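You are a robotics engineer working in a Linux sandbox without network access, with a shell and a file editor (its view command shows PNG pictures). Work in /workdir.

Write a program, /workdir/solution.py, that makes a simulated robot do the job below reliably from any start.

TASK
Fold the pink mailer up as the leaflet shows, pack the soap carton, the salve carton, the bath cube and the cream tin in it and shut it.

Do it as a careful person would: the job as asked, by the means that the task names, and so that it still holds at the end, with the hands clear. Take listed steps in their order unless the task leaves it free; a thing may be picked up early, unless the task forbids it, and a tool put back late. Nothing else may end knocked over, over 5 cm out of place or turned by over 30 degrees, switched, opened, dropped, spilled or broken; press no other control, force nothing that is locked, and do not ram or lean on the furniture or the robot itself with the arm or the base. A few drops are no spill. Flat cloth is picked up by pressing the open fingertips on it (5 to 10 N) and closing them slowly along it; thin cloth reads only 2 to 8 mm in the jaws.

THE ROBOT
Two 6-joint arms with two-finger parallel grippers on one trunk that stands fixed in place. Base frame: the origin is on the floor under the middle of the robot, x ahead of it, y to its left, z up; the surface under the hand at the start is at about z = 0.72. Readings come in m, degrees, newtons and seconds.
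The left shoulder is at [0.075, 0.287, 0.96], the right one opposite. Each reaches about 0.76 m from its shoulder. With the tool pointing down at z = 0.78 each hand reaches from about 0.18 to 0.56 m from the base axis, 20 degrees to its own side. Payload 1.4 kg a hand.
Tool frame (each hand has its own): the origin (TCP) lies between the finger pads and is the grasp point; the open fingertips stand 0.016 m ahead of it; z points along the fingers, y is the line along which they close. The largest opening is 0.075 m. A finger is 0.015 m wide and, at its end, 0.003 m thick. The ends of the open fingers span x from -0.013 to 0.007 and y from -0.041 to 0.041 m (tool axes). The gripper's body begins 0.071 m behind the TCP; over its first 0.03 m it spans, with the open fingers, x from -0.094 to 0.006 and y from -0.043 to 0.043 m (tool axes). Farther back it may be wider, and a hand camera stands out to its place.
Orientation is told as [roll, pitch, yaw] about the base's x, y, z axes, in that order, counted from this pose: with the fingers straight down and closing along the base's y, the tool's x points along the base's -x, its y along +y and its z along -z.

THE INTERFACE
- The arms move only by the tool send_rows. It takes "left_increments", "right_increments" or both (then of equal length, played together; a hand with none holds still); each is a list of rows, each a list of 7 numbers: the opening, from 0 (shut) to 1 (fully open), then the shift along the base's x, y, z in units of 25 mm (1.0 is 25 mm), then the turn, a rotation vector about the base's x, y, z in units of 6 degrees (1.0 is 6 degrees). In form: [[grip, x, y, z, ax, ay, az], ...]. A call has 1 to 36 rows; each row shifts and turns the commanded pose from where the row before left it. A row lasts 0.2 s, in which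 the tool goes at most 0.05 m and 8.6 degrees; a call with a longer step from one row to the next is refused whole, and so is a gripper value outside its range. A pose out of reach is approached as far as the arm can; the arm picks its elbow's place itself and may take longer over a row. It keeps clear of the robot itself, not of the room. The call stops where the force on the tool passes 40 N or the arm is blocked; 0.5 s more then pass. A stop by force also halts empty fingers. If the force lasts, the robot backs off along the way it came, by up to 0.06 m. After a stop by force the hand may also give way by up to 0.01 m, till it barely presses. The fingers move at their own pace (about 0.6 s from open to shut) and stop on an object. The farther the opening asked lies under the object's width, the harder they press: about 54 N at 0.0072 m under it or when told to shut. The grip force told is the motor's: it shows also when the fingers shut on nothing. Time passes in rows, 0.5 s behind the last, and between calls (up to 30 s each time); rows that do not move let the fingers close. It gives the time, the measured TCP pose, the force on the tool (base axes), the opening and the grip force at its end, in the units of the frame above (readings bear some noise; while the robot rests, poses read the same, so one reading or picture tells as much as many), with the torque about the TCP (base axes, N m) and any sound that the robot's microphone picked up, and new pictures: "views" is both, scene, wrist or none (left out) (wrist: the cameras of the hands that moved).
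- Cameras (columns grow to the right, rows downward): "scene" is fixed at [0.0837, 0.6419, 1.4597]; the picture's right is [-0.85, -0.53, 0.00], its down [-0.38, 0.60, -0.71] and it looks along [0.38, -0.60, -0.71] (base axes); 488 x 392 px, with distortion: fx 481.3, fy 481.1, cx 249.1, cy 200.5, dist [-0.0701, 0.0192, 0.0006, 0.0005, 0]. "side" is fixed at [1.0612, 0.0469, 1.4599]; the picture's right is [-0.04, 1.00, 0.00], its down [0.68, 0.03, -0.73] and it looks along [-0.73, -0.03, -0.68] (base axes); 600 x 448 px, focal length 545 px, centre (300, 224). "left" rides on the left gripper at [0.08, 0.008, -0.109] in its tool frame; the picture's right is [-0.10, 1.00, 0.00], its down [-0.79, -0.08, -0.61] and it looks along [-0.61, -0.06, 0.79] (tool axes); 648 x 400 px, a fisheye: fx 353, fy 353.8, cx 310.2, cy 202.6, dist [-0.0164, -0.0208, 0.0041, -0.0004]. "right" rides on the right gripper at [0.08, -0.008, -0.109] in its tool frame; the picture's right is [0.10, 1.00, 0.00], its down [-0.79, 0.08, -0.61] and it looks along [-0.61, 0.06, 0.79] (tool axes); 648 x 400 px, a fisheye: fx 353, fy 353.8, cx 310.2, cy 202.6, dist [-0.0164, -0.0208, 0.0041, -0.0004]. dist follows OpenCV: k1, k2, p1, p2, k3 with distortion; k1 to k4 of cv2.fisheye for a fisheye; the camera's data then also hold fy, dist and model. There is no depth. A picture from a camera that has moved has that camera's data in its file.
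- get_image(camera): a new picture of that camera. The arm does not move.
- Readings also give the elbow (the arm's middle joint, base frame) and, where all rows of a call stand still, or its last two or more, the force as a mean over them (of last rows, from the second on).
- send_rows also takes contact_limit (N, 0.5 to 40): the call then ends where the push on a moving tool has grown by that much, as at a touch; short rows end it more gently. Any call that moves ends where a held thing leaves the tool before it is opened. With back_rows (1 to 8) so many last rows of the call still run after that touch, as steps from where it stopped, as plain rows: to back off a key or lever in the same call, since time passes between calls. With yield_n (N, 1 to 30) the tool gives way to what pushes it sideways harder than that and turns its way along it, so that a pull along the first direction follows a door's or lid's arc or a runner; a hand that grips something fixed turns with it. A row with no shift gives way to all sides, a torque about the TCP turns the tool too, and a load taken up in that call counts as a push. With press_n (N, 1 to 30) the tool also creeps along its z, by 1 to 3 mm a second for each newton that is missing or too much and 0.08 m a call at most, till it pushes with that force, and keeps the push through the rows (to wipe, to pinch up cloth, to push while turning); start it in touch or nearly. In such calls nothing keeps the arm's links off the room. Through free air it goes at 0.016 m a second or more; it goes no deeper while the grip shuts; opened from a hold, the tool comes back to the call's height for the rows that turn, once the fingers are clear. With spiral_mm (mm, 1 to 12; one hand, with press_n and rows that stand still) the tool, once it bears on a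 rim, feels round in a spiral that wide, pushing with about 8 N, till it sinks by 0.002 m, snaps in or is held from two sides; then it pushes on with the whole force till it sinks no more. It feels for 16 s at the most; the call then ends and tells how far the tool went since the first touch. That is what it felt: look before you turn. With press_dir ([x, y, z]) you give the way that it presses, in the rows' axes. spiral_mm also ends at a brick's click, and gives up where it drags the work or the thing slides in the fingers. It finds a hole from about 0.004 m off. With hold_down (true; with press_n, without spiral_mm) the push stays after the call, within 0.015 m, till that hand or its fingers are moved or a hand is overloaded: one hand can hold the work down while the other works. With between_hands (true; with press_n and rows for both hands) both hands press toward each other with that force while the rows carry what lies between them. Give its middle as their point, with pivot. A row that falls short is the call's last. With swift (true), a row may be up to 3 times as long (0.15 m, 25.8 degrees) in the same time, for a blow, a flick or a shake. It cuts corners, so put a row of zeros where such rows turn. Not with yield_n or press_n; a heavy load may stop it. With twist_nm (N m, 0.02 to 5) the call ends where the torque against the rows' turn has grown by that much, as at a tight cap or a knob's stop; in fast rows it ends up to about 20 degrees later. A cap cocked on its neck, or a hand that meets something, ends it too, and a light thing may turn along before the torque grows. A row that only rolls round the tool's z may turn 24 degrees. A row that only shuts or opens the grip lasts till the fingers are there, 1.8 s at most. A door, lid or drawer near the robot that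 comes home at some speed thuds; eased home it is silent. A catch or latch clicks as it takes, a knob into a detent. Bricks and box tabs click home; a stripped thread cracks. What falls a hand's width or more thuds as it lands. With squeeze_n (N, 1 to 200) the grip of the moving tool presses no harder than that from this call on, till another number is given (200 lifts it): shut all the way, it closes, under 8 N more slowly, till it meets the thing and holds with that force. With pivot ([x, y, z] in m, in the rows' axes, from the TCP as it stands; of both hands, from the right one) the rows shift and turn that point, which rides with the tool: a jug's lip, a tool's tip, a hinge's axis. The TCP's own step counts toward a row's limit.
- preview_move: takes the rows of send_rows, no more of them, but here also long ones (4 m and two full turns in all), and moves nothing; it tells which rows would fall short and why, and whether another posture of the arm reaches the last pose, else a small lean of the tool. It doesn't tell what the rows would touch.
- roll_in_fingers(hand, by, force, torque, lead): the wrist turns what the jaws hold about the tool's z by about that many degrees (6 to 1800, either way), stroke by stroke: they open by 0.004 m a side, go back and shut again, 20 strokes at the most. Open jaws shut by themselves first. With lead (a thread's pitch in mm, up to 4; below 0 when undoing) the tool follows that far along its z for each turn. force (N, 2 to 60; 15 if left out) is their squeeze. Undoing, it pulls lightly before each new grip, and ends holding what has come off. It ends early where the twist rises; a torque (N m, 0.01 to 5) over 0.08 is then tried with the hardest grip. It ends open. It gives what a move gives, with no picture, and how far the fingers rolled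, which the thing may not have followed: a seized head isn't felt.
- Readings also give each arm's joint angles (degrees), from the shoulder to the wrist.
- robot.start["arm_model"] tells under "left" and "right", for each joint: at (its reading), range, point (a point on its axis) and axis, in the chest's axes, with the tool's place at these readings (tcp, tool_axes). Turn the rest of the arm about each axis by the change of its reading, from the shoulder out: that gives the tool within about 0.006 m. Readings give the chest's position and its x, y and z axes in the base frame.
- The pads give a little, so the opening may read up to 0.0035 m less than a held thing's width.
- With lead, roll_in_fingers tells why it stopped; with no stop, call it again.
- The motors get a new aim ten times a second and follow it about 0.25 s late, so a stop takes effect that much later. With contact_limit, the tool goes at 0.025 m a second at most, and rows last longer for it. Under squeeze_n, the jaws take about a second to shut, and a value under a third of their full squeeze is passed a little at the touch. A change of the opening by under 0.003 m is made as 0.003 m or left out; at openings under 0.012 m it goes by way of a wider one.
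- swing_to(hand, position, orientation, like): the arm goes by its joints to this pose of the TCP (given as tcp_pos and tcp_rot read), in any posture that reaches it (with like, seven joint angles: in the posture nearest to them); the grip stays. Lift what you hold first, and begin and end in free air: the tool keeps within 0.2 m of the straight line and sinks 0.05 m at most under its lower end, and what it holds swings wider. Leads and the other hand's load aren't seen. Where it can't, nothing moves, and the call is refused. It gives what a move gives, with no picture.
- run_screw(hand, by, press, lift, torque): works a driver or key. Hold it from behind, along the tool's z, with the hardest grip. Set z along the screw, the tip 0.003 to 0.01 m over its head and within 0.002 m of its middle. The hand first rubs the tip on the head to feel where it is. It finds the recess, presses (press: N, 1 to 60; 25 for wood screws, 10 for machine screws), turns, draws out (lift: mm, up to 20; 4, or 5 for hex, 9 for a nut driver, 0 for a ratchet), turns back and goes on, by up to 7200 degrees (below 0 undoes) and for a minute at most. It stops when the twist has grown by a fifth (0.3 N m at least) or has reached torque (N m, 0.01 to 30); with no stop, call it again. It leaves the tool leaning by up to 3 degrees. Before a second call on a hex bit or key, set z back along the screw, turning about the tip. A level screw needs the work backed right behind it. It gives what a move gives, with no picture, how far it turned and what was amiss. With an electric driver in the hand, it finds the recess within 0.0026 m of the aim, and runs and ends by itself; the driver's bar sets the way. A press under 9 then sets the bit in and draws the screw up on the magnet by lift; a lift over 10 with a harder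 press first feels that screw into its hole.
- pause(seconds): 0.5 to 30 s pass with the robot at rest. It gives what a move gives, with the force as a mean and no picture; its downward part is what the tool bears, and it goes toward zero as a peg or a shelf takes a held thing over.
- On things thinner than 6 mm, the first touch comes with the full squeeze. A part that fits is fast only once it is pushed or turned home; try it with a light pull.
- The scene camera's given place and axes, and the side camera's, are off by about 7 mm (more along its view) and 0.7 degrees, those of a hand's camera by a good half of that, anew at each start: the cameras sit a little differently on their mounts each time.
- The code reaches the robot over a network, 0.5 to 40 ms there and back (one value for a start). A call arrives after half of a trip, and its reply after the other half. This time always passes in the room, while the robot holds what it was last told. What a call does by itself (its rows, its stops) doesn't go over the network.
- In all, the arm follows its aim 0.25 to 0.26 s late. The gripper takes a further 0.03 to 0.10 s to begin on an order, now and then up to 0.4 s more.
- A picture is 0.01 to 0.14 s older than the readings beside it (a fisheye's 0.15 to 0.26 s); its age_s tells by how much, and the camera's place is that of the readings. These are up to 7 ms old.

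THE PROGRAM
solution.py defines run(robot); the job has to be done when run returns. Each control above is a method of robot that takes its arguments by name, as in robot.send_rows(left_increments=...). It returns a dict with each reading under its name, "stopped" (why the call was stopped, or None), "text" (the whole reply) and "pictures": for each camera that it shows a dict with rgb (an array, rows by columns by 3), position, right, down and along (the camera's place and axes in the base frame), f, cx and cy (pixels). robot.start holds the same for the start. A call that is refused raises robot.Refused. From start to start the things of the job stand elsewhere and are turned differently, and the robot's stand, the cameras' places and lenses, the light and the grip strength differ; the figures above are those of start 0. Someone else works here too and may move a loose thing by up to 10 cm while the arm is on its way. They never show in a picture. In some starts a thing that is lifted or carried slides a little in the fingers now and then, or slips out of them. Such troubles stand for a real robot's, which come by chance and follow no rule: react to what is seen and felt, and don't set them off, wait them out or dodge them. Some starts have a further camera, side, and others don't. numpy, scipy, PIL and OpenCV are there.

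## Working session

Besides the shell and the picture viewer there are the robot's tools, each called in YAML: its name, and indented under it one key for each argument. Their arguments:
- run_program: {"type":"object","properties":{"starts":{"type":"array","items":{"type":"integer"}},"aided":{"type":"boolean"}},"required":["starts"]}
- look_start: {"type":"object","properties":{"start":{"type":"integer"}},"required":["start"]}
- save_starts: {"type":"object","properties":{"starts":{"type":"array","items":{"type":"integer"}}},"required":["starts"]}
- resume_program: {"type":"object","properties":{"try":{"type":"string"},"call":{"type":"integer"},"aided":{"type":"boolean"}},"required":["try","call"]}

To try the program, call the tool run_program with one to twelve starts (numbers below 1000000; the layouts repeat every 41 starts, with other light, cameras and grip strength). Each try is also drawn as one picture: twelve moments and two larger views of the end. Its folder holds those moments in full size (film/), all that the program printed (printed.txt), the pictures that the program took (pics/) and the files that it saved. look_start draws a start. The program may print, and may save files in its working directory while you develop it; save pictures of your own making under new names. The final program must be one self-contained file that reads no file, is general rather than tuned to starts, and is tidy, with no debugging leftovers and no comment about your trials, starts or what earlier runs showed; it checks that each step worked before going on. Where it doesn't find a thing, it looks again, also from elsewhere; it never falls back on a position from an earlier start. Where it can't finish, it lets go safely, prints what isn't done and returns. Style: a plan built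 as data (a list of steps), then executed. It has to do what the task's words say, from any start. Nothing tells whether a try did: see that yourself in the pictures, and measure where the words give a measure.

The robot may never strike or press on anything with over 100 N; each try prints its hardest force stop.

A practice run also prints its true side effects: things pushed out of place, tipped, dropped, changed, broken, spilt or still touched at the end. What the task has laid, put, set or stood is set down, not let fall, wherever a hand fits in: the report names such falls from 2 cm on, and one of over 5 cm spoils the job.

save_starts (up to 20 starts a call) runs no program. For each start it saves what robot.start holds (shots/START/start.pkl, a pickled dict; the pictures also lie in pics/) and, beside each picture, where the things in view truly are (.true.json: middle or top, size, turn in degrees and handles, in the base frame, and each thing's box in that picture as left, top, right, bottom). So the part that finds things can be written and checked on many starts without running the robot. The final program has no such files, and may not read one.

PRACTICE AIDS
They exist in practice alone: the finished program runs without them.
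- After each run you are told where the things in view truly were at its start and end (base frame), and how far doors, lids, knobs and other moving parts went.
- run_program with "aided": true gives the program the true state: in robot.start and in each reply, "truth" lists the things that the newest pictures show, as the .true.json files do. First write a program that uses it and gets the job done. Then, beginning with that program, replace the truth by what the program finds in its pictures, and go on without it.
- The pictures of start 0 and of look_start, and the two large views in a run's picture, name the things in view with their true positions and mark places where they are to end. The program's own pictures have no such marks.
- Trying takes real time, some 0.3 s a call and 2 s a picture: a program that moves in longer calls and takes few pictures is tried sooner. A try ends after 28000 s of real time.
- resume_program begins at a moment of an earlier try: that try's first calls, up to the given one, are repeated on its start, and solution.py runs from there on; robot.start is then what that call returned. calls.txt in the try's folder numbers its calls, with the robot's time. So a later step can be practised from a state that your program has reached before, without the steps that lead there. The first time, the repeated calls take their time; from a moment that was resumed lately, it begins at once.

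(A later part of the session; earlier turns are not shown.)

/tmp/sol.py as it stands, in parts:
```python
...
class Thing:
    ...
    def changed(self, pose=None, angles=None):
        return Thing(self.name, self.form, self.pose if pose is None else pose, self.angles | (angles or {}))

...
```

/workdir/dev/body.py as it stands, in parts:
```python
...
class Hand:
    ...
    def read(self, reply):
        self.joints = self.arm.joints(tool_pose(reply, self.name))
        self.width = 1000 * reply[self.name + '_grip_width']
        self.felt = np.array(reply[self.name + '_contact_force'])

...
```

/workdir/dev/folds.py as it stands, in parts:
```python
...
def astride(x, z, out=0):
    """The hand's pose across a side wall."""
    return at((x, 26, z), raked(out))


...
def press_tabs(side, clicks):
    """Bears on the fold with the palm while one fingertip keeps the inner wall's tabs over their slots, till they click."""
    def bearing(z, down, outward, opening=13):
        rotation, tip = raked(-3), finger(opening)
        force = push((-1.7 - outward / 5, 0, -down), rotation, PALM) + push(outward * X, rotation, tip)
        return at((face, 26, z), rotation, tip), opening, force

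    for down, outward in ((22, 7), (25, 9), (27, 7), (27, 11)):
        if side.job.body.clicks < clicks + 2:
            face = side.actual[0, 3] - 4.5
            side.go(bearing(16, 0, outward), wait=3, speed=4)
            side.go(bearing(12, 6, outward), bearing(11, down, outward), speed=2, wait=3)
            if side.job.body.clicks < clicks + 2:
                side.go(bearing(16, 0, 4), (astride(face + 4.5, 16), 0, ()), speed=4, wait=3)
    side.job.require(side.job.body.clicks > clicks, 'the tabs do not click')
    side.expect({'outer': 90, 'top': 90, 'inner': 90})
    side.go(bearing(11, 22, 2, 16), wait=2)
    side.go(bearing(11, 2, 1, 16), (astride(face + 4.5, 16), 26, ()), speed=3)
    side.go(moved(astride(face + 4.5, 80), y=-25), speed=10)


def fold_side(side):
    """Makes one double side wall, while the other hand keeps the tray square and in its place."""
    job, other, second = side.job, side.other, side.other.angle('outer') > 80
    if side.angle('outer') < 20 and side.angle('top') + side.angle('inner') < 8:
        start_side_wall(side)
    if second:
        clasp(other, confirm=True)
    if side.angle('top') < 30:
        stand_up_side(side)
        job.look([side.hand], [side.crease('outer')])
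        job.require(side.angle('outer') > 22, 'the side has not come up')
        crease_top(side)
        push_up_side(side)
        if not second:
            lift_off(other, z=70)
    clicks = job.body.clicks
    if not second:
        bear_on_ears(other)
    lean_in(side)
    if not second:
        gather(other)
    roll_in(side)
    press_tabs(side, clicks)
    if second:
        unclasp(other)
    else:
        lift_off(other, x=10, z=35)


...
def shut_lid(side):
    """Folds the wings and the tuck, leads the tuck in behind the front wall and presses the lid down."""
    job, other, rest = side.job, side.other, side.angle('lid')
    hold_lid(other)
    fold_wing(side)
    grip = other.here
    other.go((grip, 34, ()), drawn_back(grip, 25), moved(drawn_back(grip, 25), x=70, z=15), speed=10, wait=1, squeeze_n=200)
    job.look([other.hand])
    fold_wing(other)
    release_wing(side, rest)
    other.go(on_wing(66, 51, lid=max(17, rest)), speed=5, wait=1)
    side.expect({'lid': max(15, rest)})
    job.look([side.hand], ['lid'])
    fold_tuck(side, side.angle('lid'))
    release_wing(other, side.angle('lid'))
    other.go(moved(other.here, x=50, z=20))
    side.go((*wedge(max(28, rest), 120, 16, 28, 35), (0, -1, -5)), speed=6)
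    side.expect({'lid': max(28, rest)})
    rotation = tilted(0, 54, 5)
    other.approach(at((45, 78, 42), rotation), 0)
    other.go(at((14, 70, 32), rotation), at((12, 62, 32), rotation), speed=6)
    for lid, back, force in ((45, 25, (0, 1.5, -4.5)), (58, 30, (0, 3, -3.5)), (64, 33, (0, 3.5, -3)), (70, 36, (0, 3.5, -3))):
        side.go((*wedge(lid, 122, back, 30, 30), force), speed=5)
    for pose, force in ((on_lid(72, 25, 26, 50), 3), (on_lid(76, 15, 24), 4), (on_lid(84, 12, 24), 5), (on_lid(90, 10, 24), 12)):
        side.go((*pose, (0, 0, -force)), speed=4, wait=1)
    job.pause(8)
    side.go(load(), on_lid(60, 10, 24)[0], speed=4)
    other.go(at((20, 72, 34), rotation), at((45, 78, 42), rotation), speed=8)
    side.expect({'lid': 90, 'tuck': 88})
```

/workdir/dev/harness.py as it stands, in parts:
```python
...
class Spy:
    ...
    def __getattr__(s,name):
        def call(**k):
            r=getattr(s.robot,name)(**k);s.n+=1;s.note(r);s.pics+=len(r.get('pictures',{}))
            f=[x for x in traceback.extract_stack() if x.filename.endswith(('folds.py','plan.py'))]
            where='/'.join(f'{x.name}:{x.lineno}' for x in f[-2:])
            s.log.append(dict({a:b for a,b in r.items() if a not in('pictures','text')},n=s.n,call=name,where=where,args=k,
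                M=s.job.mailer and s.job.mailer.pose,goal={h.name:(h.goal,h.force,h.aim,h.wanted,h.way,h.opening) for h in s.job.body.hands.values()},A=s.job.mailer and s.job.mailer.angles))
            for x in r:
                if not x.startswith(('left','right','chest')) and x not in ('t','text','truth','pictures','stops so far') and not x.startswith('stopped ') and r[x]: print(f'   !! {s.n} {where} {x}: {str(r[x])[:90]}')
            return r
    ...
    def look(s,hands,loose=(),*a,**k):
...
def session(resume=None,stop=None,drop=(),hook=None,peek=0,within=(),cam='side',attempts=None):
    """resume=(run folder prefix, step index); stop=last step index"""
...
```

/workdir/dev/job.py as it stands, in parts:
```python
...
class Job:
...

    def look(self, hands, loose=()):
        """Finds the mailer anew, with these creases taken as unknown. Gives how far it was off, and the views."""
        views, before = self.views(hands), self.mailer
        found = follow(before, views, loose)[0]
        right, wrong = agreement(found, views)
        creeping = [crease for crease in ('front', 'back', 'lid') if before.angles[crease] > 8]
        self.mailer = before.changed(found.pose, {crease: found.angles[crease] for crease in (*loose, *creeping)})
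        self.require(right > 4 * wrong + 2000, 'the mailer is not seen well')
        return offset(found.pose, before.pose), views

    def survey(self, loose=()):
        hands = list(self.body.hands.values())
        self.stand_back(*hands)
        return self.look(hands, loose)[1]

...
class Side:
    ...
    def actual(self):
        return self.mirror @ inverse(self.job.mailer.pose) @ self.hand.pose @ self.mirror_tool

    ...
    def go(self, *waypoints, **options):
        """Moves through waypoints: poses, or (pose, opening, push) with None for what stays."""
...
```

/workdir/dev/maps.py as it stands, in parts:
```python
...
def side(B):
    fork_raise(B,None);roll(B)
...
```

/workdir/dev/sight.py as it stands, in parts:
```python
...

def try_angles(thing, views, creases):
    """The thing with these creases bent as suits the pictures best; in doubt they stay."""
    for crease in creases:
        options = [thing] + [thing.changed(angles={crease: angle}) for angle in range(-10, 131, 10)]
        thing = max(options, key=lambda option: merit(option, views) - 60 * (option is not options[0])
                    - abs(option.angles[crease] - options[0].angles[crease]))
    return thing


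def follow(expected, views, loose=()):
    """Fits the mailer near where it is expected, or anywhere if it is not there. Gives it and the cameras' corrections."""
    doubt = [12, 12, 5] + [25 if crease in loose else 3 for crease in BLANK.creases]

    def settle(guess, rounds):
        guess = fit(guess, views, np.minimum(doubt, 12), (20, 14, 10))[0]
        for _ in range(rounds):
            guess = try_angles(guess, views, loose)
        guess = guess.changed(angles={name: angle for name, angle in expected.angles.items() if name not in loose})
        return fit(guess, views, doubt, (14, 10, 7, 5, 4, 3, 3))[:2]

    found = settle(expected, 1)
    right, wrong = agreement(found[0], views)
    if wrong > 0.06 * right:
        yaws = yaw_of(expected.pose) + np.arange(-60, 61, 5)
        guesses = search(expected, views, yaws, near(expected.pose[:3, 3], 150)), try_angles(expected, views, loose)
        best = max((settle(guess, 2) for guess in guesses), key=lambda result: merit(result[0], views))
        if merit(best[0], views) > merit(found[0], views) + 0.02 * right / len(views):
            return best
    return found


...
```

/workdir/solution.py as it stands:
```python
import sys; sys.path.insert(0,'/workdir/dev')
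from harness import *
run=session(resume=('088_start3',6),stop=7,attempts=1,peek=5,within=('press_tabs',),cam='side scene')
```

```bash
cd /workdir/dev; cat plan.py; cat build.py dry.py
```

```text
from folds import *

# ---------------------------------------------------------------- the goods
# For each: its width between the fingers, the turn after which it is the same again, its
# place in the mailer, how far before its middle it is taken and the hand's lean.

Packing = collections.namedtuple('Packing', 'width period x y ahead lean')
PACKING = {
    'soap carton': Packing(42, 180, -43, 4, 4, 28),
    'salve carton': Packing(22, 180, -1, 4, 4, 28),
    'bath cube': Packing(36, 90, 39, 23, 5, 37),
    'cream tin': Packing(44, 15, 42, -19, -2, 22),
}


def grasp(name):
    """The hand's pose in the frame of an item that lies as it will in the mailer."""
    return at((0, -PACKING[name].ahead, 7.5), tilted(0, 0, -PACKING[name].lean))


def radius(name):
    return math.hypot(*SIZES[name][:2]) / 2


def best_grasp(job, hand, item):
    """The slack and the pose of the best way for this hand to take the item."""
    things, opening = cKDTree(job.obstacles(but=item.name)), PACKING[item.name].width + 16
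    options = []
    for angle in range(90, 450, PACKING[item.name].period):
        pose = item.pose @ on_table(0, 0, angle) @ grasp(item.name)
        slack = min(hand.margin(pose), hand.margin(moved(pose, z=45)), 30)
        if slack > 0:
            shape = hand.shape(pose, opening)
            slack = min(slack, trunk_gap(shape) / 1.5, 3 * (things.query(shape[:, :3])[0] - shape[:, 3]).min())
        options.append((slack, pose))
    return max(options, key=lambda option: option[0])


def pick_up(job, hand, name):
    """Goes over the item, looks again where it is and takes it."""
    width = PACKING[name].width
    for _ in range(4):
        before = job.items[name]
        job.travel(hand, moved(best_grasp(job, hand, before)[1], z=45), width + 16, wait=1)
        views = job.views([hand])
        found = (find_item(before, views[:1], near(before.pose[:3, 3], 20))
                 or find_item(before, views, near(before.pose[:3, 3], 140) & job.on_mat(-40)))
        if not found:
            job.seek_items([name])
            continue
        job.items[name] = found
        slack, pose = best_grasp(job, hand, found)
        if offset(hand.goal, moved(pose, z=45), 30) < 14:
            job.require(slack > 1, f'the {name} cannot be taken where it lies')
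            job.move({hand: [moved(pose, z=28), pose]}, speed=8, wait=1)
            job.move({hand: [(moved(pose, z=-0.2), 0)]}, wait=5, squeeze_n=9)
            job.require(abs(hand.width - width + 1) < 4.5, f'the {name} is not in the fingers')
            return
    raise Trouble(f'the {name} is not where it was seen')


def put_down(job, hand, name, pose):
    job.move({hand: [(moved(pose, z=6), None, None), (pose, None, np.r_[-Z, 0, 0, 0])]}, speed=6, wait=1)
    job.move({hand: [(moved(pose, z=0.2), PACKING[name].width + 4, np.zeros(6))]}, wait=2, squeeze_n=200)
    job.move({hand: [(moved(pose, z=25), None, None)]}, speed=10)


@contextlib.contextmanager
def holding(job, hand, name):
    """Takes the item, and puts it back if what is done with it goes wrong."""
    pick_up(job, hand, name)
    source = hand.goal
    try:
        yield
    except Trouble:
        if not hand.opening and hand.width > PACKING[name].width - 6:
            job.move({hand: [moved(hand.goal, z=max(0, 75 - hand.goal[2, 3]))]}, speed=10)
            job.travel(hand, moved(source, z=30), 0, speed=25, but=name, held=PACKING[name].width)
            put_down(job, hand, name, source)
        raise


def in_the_way(job, points):
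    spots = cKDTree(points)
    return [name for name, item in job.items.items()
            if name not in job.packed and spots.query(item.pose[:2, 3])[0] < radius(name) + 12]


def set_aside(job, name, points):
    """Slides an item, just clear of the table, to the nearest spot where it will not be in the way."""
    hand = job.body.left if job.items[name].pose[1, 3] > job.mailer.pose[1, 3] else job.body.right
    item, taken = job.items[name], cKDTree(np.r_[points, job.keep_free])
    others = np.array([other.pose[:2, 3] for other in job.items.values() if other is not item])
    spots = GROUND[::3, ::3][job.on_mat(radius(name))[::3, ::3]]
    spots = spots[(taken.query(spots)[0] > radius(name) + 22) & (cdist(spots, others).min(1) > 90)]
    spots = spots[np.argsort(np.linalg.norm(spots - item.pose[:2, 3], axis=1))]

    def placed(spot, by):
        return item.changed(on_table(*spot, yaw_of(item.pose) + by))

    goals = (placed(spot, by) for spot in spots[:300] for by in (0, 30, -30))
    goal = next((goal for goal in goals if hand.margin(goal.pose @ inverse(item.pose) @ best_grasp(job, hand, item)[1]) > 10
                 and best_grasp(job, hand, goal)[0] > 10), None)
    job.require(goal, f'there is no room to set the {name} aside')
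    with holding(job, hand, name):
        begin, end = hand.goal, goal.pose @ inverse(job.items[name].pose) @ hand.goal
        height = 8 if cdist(np.linspace(begin[:2, 3], end[:2, 3], 20), others).min() > 75 else 30
        job.move({hand: [moved(begin, z=height), moved(end, z=height)]}, speed=12)
        put_down(job, hand, name, end)
    job.items[name] = goal
    job.move({hand: [moved(end, z=45)]})


def make_room(job, points):
    """Sets aside what lies among these points, beginning with what is easiest to take."""
    for name in sorted(in_the_way(job, points), key=lambda name: -max(
            best_grasp(job, hand, job.items[name])[0] for hand in job.body.hands.values())):
        set_aside(job, name, points)


def pack(side, name):
    """Takes an item from the table, sets it down at its place in the mailer and looks whether it is there."""
    job, hand, packing = side.job, side.hand, PACKING[name]
    place = on_table(packing.x, packing.y, 0, CARD)
    above = moved(place @ grasp(name), y=-12, z=68)
    if job.rehearsing:
        job.move({hand: [(job.mailer.pose @ pose, packing.width, None) for pose in (above, place @ grasp(name))]})
        return
    job.stand_back(side.other.hand)
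    with holding(job, hand, name):
        job.move({hand: [moved(hand.goal, z=32)]}, speed=10)
        job.travel(hand, job.mailer.pose @ above, 0, speed=25, wait=1, but=name, held=packing.width)
        job.require(hand.width > packing.width - 6, f'the {name} has slipped out')
        job.look([hand])
        job.move({hand: [job.mailer.pose @ above, job.mailer.pose @ moved(place @ grasp(name), z=25)]}, speed=8)
        put_down(job, hand, name, job.mailer.pose @ place @ grasp(name))
    job.items[name] = job.items[name].changed(job.mailer.pose @ place @ on_table(0, 0, 90))
    job.move({hand: [(job.mailer.pose @ above, packing.width + 4), jaws(OPEN)]}, speed=12, wait=2)
    job.require(job.view(hand.name).agreement(job.items[name])[0] > 250, f'the {name} does not show at its place')
    job.packed.add(name)


# ---------------------------------------------------------------- placing the mailer


def handles(side, poses):
    """Poses, best first, in which the hand can lead the mailer through these poses of its own."""
    job, hand = side.job, side.hand
    if side.angle('outer') > 70:
        return [at((95, -12, 39), tilted(0, 0, -28))]
    spots = [(65, 0), (65, 30)]
    spots += [(135, 0), (135, -25), (135, 25)] if side.angle('outer') < 8 else []
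    spots += [(65, 150), (110, 170)] if side.angle('back') < 8 else []
    card, options = cKDTree(job.mailer.points), []
    balls = hand_shape(0, hand.side)
    far = np.linalg.norm(balls[:, :3], axis=1)
    for (x, y), yaw, out, back in itertools.product(spots, (-90, -60, -30, 0, 30, 60, 90), (0, 18), (0, -15, -30)):
        local = at((x, y, 3), tilted(yaw, out, back))
        along = [pose @ inverse(job.mailer.pose) @ side.world(local) for pose in poses]
        slack = min(20, *map(hand.margin, along), *(pose[0, 3] - job.near + 32 for pose in along))
        if slack > 3:
            clear = (card.query(carry(along[0], balls[:, :3]))[0] - 1.5 - balls[:, 3]) / np.clip(far / 80, 0.25, 1)
            slack = min(slack, clear[far > 14].min(), *(trunk_gap(hand.shape(pose, 0)) - 10 for pose in along))
        if slack > 3:
            options.append((slack + x / 15 - abs(y) / 50, local))
    return [local for _, local in sorted(options, key=lambda option: -option[0])]


def lead(job, goal):
    """Moves the hands that bear on the mailer as if they took it along to the goal, with the pull that this needs."""
    paths, begin = {}, job.mailer.pose
    for hand in job.body.hands.values():
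        way = [blend(begin, goal, part) @ inverse(begin) @ hand.goal for part in np.linspace(0, 1, 7)]
        pulls = [np.r_[(b - a)[:2, 3] * 2.6 / max(0.7, np.linalg.norm((b - a)[:2, 3])), -7, 0, 0, 0] for a, b in zip(way, way[1:])]
        paths[hand] = [(None, None, pulls[0])] + [(pose, None, pull) for pose, pull in zip(way[1:], pulls)]
    job.move(paths, speed=9, wait=1)
    job.mailer = job.mailer.changed(blend(begin, goal, 0.9))


def drag(job, stance):
    """Leads the mailer with both hands to the stance, or as far toward it as they can."""
    sides, begin = [Side(job, name) for name in HANDS], job.mailer.pose

    def apart(pair):
        return all(gap(*(side.hand.shape(pose @ inverse(begin) @ side.world(local), 0)
                         for side, local in zip(sides, pair))) > 20 for pose in poses)

    for share in (1, 0.6, 0.3):
        goal = blend(begin, stance, share)
        poses = [blend(begin, goal, part) for part in (0, 0.55, 1.1)]
        pair = next(filter(apart, itertools.product(*(handles(side, poses)[:12] for side in sides))), None)
        if pair:
            break
    job.require(pair, 'the mailer cannot be moved to where it is needed')
    for side, local in zip(sides, pair):
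        if side.angle('outer') > 70:
            clasp(side)
        else:
            side.approach(moved(local, z=28), 0, confirm=side is sides[1])
    down = np.r_[-7 * Z, 0, 0, 0]
    job.move({side.hand: [side.world(local), (None, None, down)] for side, local in zip(sides, pair)}, speed=9)
    with contextlib.suppress(Trouble):
        for _ in range(4):
            lead(job, goal)
            job.look([side.hand for side in sides])
            if offset(job.mailer.pose, goal) < 5:
                break
    job.move({side.hand: [(moved(side.hand.goal, *(side.hand.pose - side.hand.goal)[:2, 3]), None, down)] for side in sides})
    for side in sides:
        (unclasp if side.angle('outer') > 70 else lift_off)(side)


def swept(mailer, stance):
    flat = carry(inverse(mailer.pose), mailer.points[mailer.points[:, 2] < 40])
    return np.concatenate([carry(blend(mailer.pose, stance, part), thinned(flat))[:, :2] for part in np.linspace(0, 1, 9)])


def rehearse(job, steps):
    rehearsal = Rehearsal(job)
    for step in steps:
        step.action(Side(rehearsal, step.side), *step.arguments)
    return rehearsal


def choose_stance(job, rehearsal):
    """The worth and the pose of the best place for the mailer: easy to reach, near, and with few items in the way."""
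    best, here = (-99, None), job.mailer.pose
    for spread in ((120, 140, 48), (20, 24, 6), (8, 8, 2)):
        middle = best[1] or (390, 0, -90)
        for place in itertools.product(*(np.linspace(m - s, m + s, 9 if best[1] is None else 5) for m, s in zip(middle, spread))):
            cost = np.linalg.norm(place[:2] - here[:2, 3]) / 120 + abs(wrap(place[2] - yaw_of(here))) / 30
            worth = min(12, rehearsal.slack(on_table(*place), max(-12, best[0] + cost))) - cost
            if worth > best[0]:
                best = max(best, (worth - 0.8 * len(in_the_way(job, rehearsal.footprint(on_table(*place)))), place))
    return best[0], on_table(*best[1])


def take_stance(job, rehearsal, stance, wanted):
    """Moves the mailer to the stance unless what was rehearsed can be done where it is, and clears the room for that."""
    wanted = min(wanted, rehearsal.slack(stance) - 2)
    for less in (0, 1, 2, 3):
        if rehearsal.slack(job.mailer.pose) >= max(1.5, wanted - less):
            break
        make_room(job, swept(job.mailer, stance))
        drag(job, stance)
        job.survey()
    job.require(rehearsal.slack(job.mailer.pose) > 1, 'the mailer does not lie where the hands can work on it')
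    make_room(job, rehearsal.footprint(job.mailer.pose))


# ---------------------------------------------------------------- the plan

Step = collections.namedtuple('Step', 'title side action arguments bends')
Stage = collections.namedtuple('Stage', 'stance steps')
ATTEMPTS = 4


def stage_options(job):
    """The stages of the job in their order, each as the ways to do it; a way is a list of steps."""
    def wall(name):
        return [[Step(f'raise the {name} wall', side, raise_wall, (name,),
                      {name: (52, 110), f'{side} {name} ear': (-60, 130), f'{side} wing': (-90, 180)})] for side in HANDS]

    def hand_for(name):
        return 'left' if job.items[name].pose[1, 3] > job.mailer.pose[1, 3] else 'right'

    tray = [Step(f'fold the {side} ears in', side, fold_ears, (),
                 {f'{side} back ear': (40, 180), f'{side} front ear': (40, 180)}) for side in HANDS]
    tray += [Step(f'lift the end of the {side} side', side, start_side_wall, (), {f'{side} inner': (6, 60)}) for side in HANDS]
    tray += [Step(f'fold the {side} side wall', side, fold_side, (),
                  {f'{side} outer': (78, 110), f'{side} inner': None}) for side in HANDS[::-1]]
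    goods = [Step(f'pack the {name}', hand_for(name), pack, (name,), {}) for name in GOODS]
    lid = [Step('shut the lid', 'right', shut_lid, (), {'lid': (84, 100)})]
    return [wall('back'), wall('front'), [tray + goods + lid]]


def make_plan(job):
    """Chooses for each stage the way to do it and the mailer's place."""
    plan, state = [], Rehearsal(job)
    for ways in stage_options(job):
        rehearsals = [rehearse(state, steps) for steps in ways]
        (_, stance), steps, rehearsal = max(zip((choose_stance(state, each) for each in rehearsals), ways, rehearsals),
                                            key=lambda option: option[0][0])
        job.keep_free = np.r_[job.keep_free, swept(state.mailer, stance), rehearsal.footprint(stance)]
        state.mailer = rehearsal.mailer.changed(stance)
        plan.append(Stage(stance, steps))
    return plan


def carry_out(job, stage, step):
    """Does a step and looks whether it worked, again and again if need be."""
    for _ in range(ATTEMPTS):
        try:
            first = step is stage.steps[0]
            take_stance(job, rehearse(job, stage.steps if first else [step]), stage.stance, 7 if first else 3)
            step.action(Side(job, step.side), *step.arguments)
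            wanted = {crease: span for crease, span in step.bends.items() if span}
            job.survey(list(wanted))
            for crease, (low, high) in wanted.items():
                job.require(low <= job.mailer.angles[crease] <= high,
                            f'the {crease} is at {job.mailer.angles[crease]:.0f} degrees')
            return
        except (Trouble, job.robot.Refused) as trouble:
            print(f'{step.title}: {trouble}')
            job.let_go(step.side)
            with contextlib.suppress(Trouble):
                job.survey(list(step.bends))
    raise Trouble(f'could not {step.title}')


def prepare(job):
    """Finds the things and makes the plan, as a list of (stage, step)."""
    for _ in range(ATTEMPTS):
        try:
            job.get_bearings()
            return [(stage, step) for stage in make_plan(job) for step in stage.steps]
        except (Trouble, job.robot.Refused) as trouble:
            print(f'look round: {trouble}')
            job.let_go()
    raise Trouble('could not find the mailer and the goods')


def run(robot):
    job, left = Job(robot), None
    try:
        left = prepare(job)
        while left:
            carry_out(job, *left[0])
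            left.pop(0)
    except Trouble as trouble:
        job.let_go()
        print(f'Stopped: {trouble}. Not done: {", ".join(step.title for _, step in left) if left else "anything"}.')
# concatenates the modules into one file
import re,sys
order='geo kin body things sight calib job folds plan'.split()
imports=[];parts=[]
for m in order:
    L=[]
    for line in open(f'/workdir/dev/{m}.py').read().splitlines():
        if re.match(r'from (%s) import \*'%'|'.join(order),line): continue
        if re.match(r'(import|from) \S+',line): imports.append(line) if line not in imports else 0;continue
        L.append(line)
    parts.append('\n'.join(L).strip('\n'))
std=sorted(i for i in imports if i.split()[1] in 'collections contextlib copy functools itertools math'.split())
rest=[i for i in imports if i not in std];rest=sorted(i for i in rest if i.startswith('import'))+sorted(i for i in rest if i.startswith('from'))
head='"""Folds the pink mailer, packs the four goods in it and shuts it."""\n'
text=head+'\n'.join(std)+'\n\n'+'\n'.join(rest)+'\n\n'+'\n\n\n'.join(parts)+'\n'
open(sys.argv[1] if len(sys.argv)>1 else '/workdir/solution.py','w').write(text)
print(len(text.splitlines()),'lines')
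# offline run with a perfect robot and no vision
import harness as H
from harness import *
import glob,json,body as Bd
def truth_of(s):
    T={}
    for f in glob.glob(f'/workdir/shots/{s}/pics/*.true.json'):
        for t in json.load(open(f))['things']: T[t['name']]=t
    return T
class Fake:
    class Refused(Exception): pass
    def __init__(s,start): s.start=start;s.t=0;s.n=0;s.pics=0
    def send_rows(s,**k):
        s.t+=0.5+0.2*len(k.get('left_increments') or k['right_increments']);s.n+=1;return dict(stopped=None,heard='click')
    def pause(s,seconds): s.t+=seconds
def take(s,r):
    s.clicks+=1
    for h in s.hands.values(): h.joints=h.wanted;h.width=h.opening
Body.take=take
def views(s,hands): s.robot.pics+=len(hands)+2;return []
Job.views=views
def look(s,hands,loose=(),*a,**k): s.views(hands);return 0,[]
Job.look=look
req=Job.require
def require(s,c,m):
    if not any(w in m for w in ('fingers','close','folded','slipped','come up','click','degrees')): req(s,c,m)
Job.require=require
P.find_item=lambda item,*a:item
Job.view=lambda s,*a:type('V',(),{'agreement':lambda s,t:[999,0]})()
def start(s):
    d=pickle.load(open(f'/workdir/shots/{s}/start.pkl','rb'));T=truth_of(s);job=Job(Fake(d))
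    job.mailer=Thing('mailer',BLANK,tpose(T['pink mailer']));job.calibrated=True
    job.items={k:Thing(k,FORMS[k],tpose(T[k])) for k in GOODS}
    views=[View(p,inverse(TABLE)@camera_pose(p),(1,1)) for k,p in d['pictures'].items() if k in('scene','side')]
    near,far,job.right,job.left=map_table(views,job.mailer);job.near=round(near/50)*50.;job.far=job.near+430
    return job
def dry(s,verbose=False):
    t0=time.time();job=start(s);out=[];m0=xy(job.mailer.pose)
    keep={}
    for n in ('drag','set_aside'):
        keep[n]=getattr(P,n)
        setattr(P,n,(lambda n:lambda job,*a:(out.append('D' if n=='drag' else 'A'+a[0][:2]),keep[n](job,*a))[1])(n))
    P.ATTEMPTS=1;P.print=lambda *a:out.append('!!'+str(a[0]))
    try:
        job.stand_back(*job.body.hands.values())
        plan=[(st,sp) for st in make_plan(job) for sp in st.steps]
        out+=[f'{xy(st.stance)}{st.steps[0].side[0]}' for st,sp in plan if sp is st.steps[0]]
        for i,(st,sp) in enumerate(plan):
            out.append(str(i));carry_out(job,st,sp)
    except Trouble as e: out.append('STOP '+str(e))
    except Exception: out.append(traceback.format_exc())
    for n in keep: setattr(P,n,keep[n])
    print(s,m0,job.near,*out,f'| t {job.robot.t:.0f} n {job.robot.n} p {job.robot.pics} cpu {time.time()-t0:.0f}',flush=True)
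    return job
if __name__=='__main__':
    for s in sys.argv[1:]: dry(int(s))
```

```bash
cd /workdir/dev; python3 - <<'E'
import re
def sub(f,a,b):
    s=open(f).read();assert s.count(a)==1,(f,a,s.count(a));open(f,'w').write(s.replace(a,b))
sub('sight.py','''def try_angles(thing, views, creases):
    """The thing with these creases bent as suits the pictures best; in doubt they stay."""
    for crease in creases:
        options = [thing] + [thing.changed(angles={crease: angle}) for angle in range(-10, 131, 10)]''','''def try_angles(thing, views, loose):
    """The thing with the loose creases bent, up to their limits, as suits the pictures best; in doubt they stay."""
    for crease, most in loose.items():
        options = [thing] + [thing.changed(angles={crease: angle}) for angle in range(-10, min(most, 130) + 1, 10)]''')
sub('sight.py','def follow(expected, views, loose=()):','def follow(expected, views, loose):')
sub('job.py','''    def look(self, hands, loose=()):
        """Finds the mailer anew, with these creases taken as unknown. Gives how far it was off, and the views."""
        views, before = self.views(hands), self.mailer''','''    def look(self, hands, loose=None):
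        """Finds the mailer anew; loose has the greatest angles of unknown creases. Gives how far it was off, and the views."""
        views, before, loose = self.views(hands), self.mailer, loose or {}''')
sub('job.py','def survey(self, loose=()):','def survey(self, loose=None):')
sub('job.py','''    def look(self, hands, loose=()):
        return 0, []''','''    def look(self, hands, loose=None):
        return 0, []''')
sub('folds.py',"job.look([side.hand], [side.crease('outer')])","job.look([side.hand], {side.crease('outer'): 90})")
sub('folds.py',"job.look([side.hand], ['lid'])","job.look([side.hand], {'lid': 60})")
sub('plan.py','''            wanted = {crease: span for crease, span in step.bends.items() if span}
            job.survey(list(wanted))
            for crease, (low, high) in wanted.items():''','''            job.survey({crease: high for crease, (_, high) in step.bends.items()})
            for crease, (low, high) in step.bends.items():''')
sub('plan.py',"job.survey(list(step.bends))","job.survey({crease: high for crease, (_, high) in step.bends.items()})")
sub('plan.py',"{f'{side} outer': (78, 110), f'{side} inner': None}","{f'{side} outer': (78, 110)}")
sub('harness.py',"def look(s,hands,loose=(),*a,**k):\n        before=s.mailer;","def look(s,hands,loose=None,*a,**k):\n        loose=loose or {};before=s.mailer;")
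E
timeout 300 python3 dry.py 3 13
```

```text
3 [449. 122. -95.] 300.0 [382.  74. -64.]l [ 372.   85. -118.]l [424. -20. -92.]l 0 D Aso 1 D 2 Asa Acr D 3 4 5 6 Traceback (most recent call last):
  File "/workdir/dev/dry.py", line 49, in dry
    out.append(str(i));carry_out(job,st,sp)
                       ~~~~~~~~~^^^^^^^^^^^
  File "/workdir/dev/plan.py", line 296, in carry_out
    step.action(Side(job, step.side), *step.arguments)
    ~~~~~~~~~~~^^^^^^^^^^^^^^^^^^^^^^^^^^^^^^^^^^^^^^^
  File "/workdir/dev/folds.py", line 298, in fold_side
    press_tabs(side, clicks)
    ~~~~~~~~~~^^^^^^^^^^^^^^
  File "/workdir/dev/folds.py", line 271, in press_tabs
    side.go(bearing(11, 22, 2, 16), wait=2)
            ~~~~~~~^^^^^^^^^^^^^^^
  File "/workdir/dev/folds.py", line 260, in bearing
    return at((face, 26, z), rotation, tip), opening, force
               ^^^^
NameError: cannot access free variable 'face' where it is not associated with a value in enclosing scope. Did you mean: 'force'?
 | t 483 n 159 p 111 cpu 30
13 [ 468.   18. -120.] 400.0 [ 410.  -66. -115.]r [ 420.  102. -111.]l [430. -16. -91.]l 0 Asa Acr D 1 D Aso 2 D 3 4 5 6 Traceback (most recent call last):
  File "/workdir/dev/dry.py", line 49, in dry
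    out.append(str(i));carry_out(job,st,sp)
                       ~~~~~~~~~^^^^^^^^^^^
  File "/workdir/dev/plan.py", line 296, in carry_out
    step.action(Side(job, step.side), *step.arguments)
    ~~~~~~~~~~~^^^^^^^^^^^^^^^^^^^^^^^^^^^^^^^^^^^^^^^
  File "/workdir/dev/folds.py", line 298, in fold_side
    press_tabs(side, clicks)
    ~~~~~~~~~~^^^^^^^^^^^^^^
  File "/workdir/dev/folds.py", line 271, in press_tabs
    side.go(bearing(11, 22, 2, 16), wait=2)
            ~~~~~~~^^^^^^^^^^^^^^^
  File "/workdir/dev/folds.py", line 260, in bearing
    return at((face, 26, z), rotation, tip), opening, force
               ^^^^
NameError: cannot access free variable 'face' where it is not associated with a value in enclosing scope. Did you mean: 'force'?
 | t 502 n 160 p 111 cpu 30
```

```bash
cd /workdir/dev; cat > /tmp/sub.py <<'E'
def sub(f,a,b):
    f='/workdir/dev/'+f
    s=open(f).read();assert s.count(a)==1,(f,a,s.count(a));open(f,'w').write(s.replace(a,b))
E
python3 - <<'E'
import sys;sys.path.insert(0,'/tmp')
from sub import sub
sub('folds.py','''        if side.job.body.clicks < clicks + 2:
            face = side.actual[0, 3] - 4.5
            side.go(bearing(16, 0, outward), wait=3, speed=4)
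            side.go(bearing(12, 6, outward), bearing(11, down, outward), speed=2, wait=3)
            if side.job.body.clicks < clicks + 2:
                side.go(bearing(16, 0, 4), (astride(face + 4.5, 16), 0, ()), speed=4, wait=3)
''','''        face = side.actual[0, 3] - 4.5
        side.go(bearing(16, 0, outward), wait=3, speed=4)
        side.go(bearing(12, 6, outward), bearing(11, down, outward), speed=2, wait=3)
        if side.job.body.clicks >= clicks + 2 or outward > 10:
            break
        side.go(bearing(16, 0, 4), (astride(face + 4.5, 16), 0, ()), speed=4, wait=3)
''')
E
(timeout 300 python3 dry.py 3 2 & timeout 300 python3 dry.py 13 24; wait)
cat > /workdir/solution.py <<'E'
import sys; sys.path.insert(0,'/workdir/dev')
from harness import *
run=session(attempts=2)
E
```

```text
13 [ 468.   18. -120.] 400.0 [ 410.  -66. -115.]r [ 420.  102. -111.]l [430. -16. -91.]l 0 Asa Acr D 1 D Aso 2 D 3 4 5 6 7 8 9 10 11 12 | t 868 n 298 p 181 cpu 38
3 [449. 122. -95.] 300.0 [382.  74. -64.]l [ 372.   85. -118.]l [424. -20. -92.]l 0 D Aso 1 D 2 Asa Acr D 3 4 5 6 7 8 9 10 11 12 | t 846 n 295 p 181 cpu 39
24 [267.  30. -66.] 200.0 [298.  -3. -82.]l [ 382.  105. -115.]l [416. -32. -94.]l 0 Asa D 1 D 2 Acr D 3 4 5 6 Acr 7 8 9 10 11 12 | t 865 n 297 p 181 cpu 38
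2 [ 351.  -20. -103.] 250.0 [ 350.  -16. -103.]r [ 382.  105. -115.]l [414. -32. -94.]l 0 Asa 1 Aso Aba D 2 D Acr 3 4 5 6 7 8 9 10 11 12 | t 843 n 294 p 169 cpu 39
```

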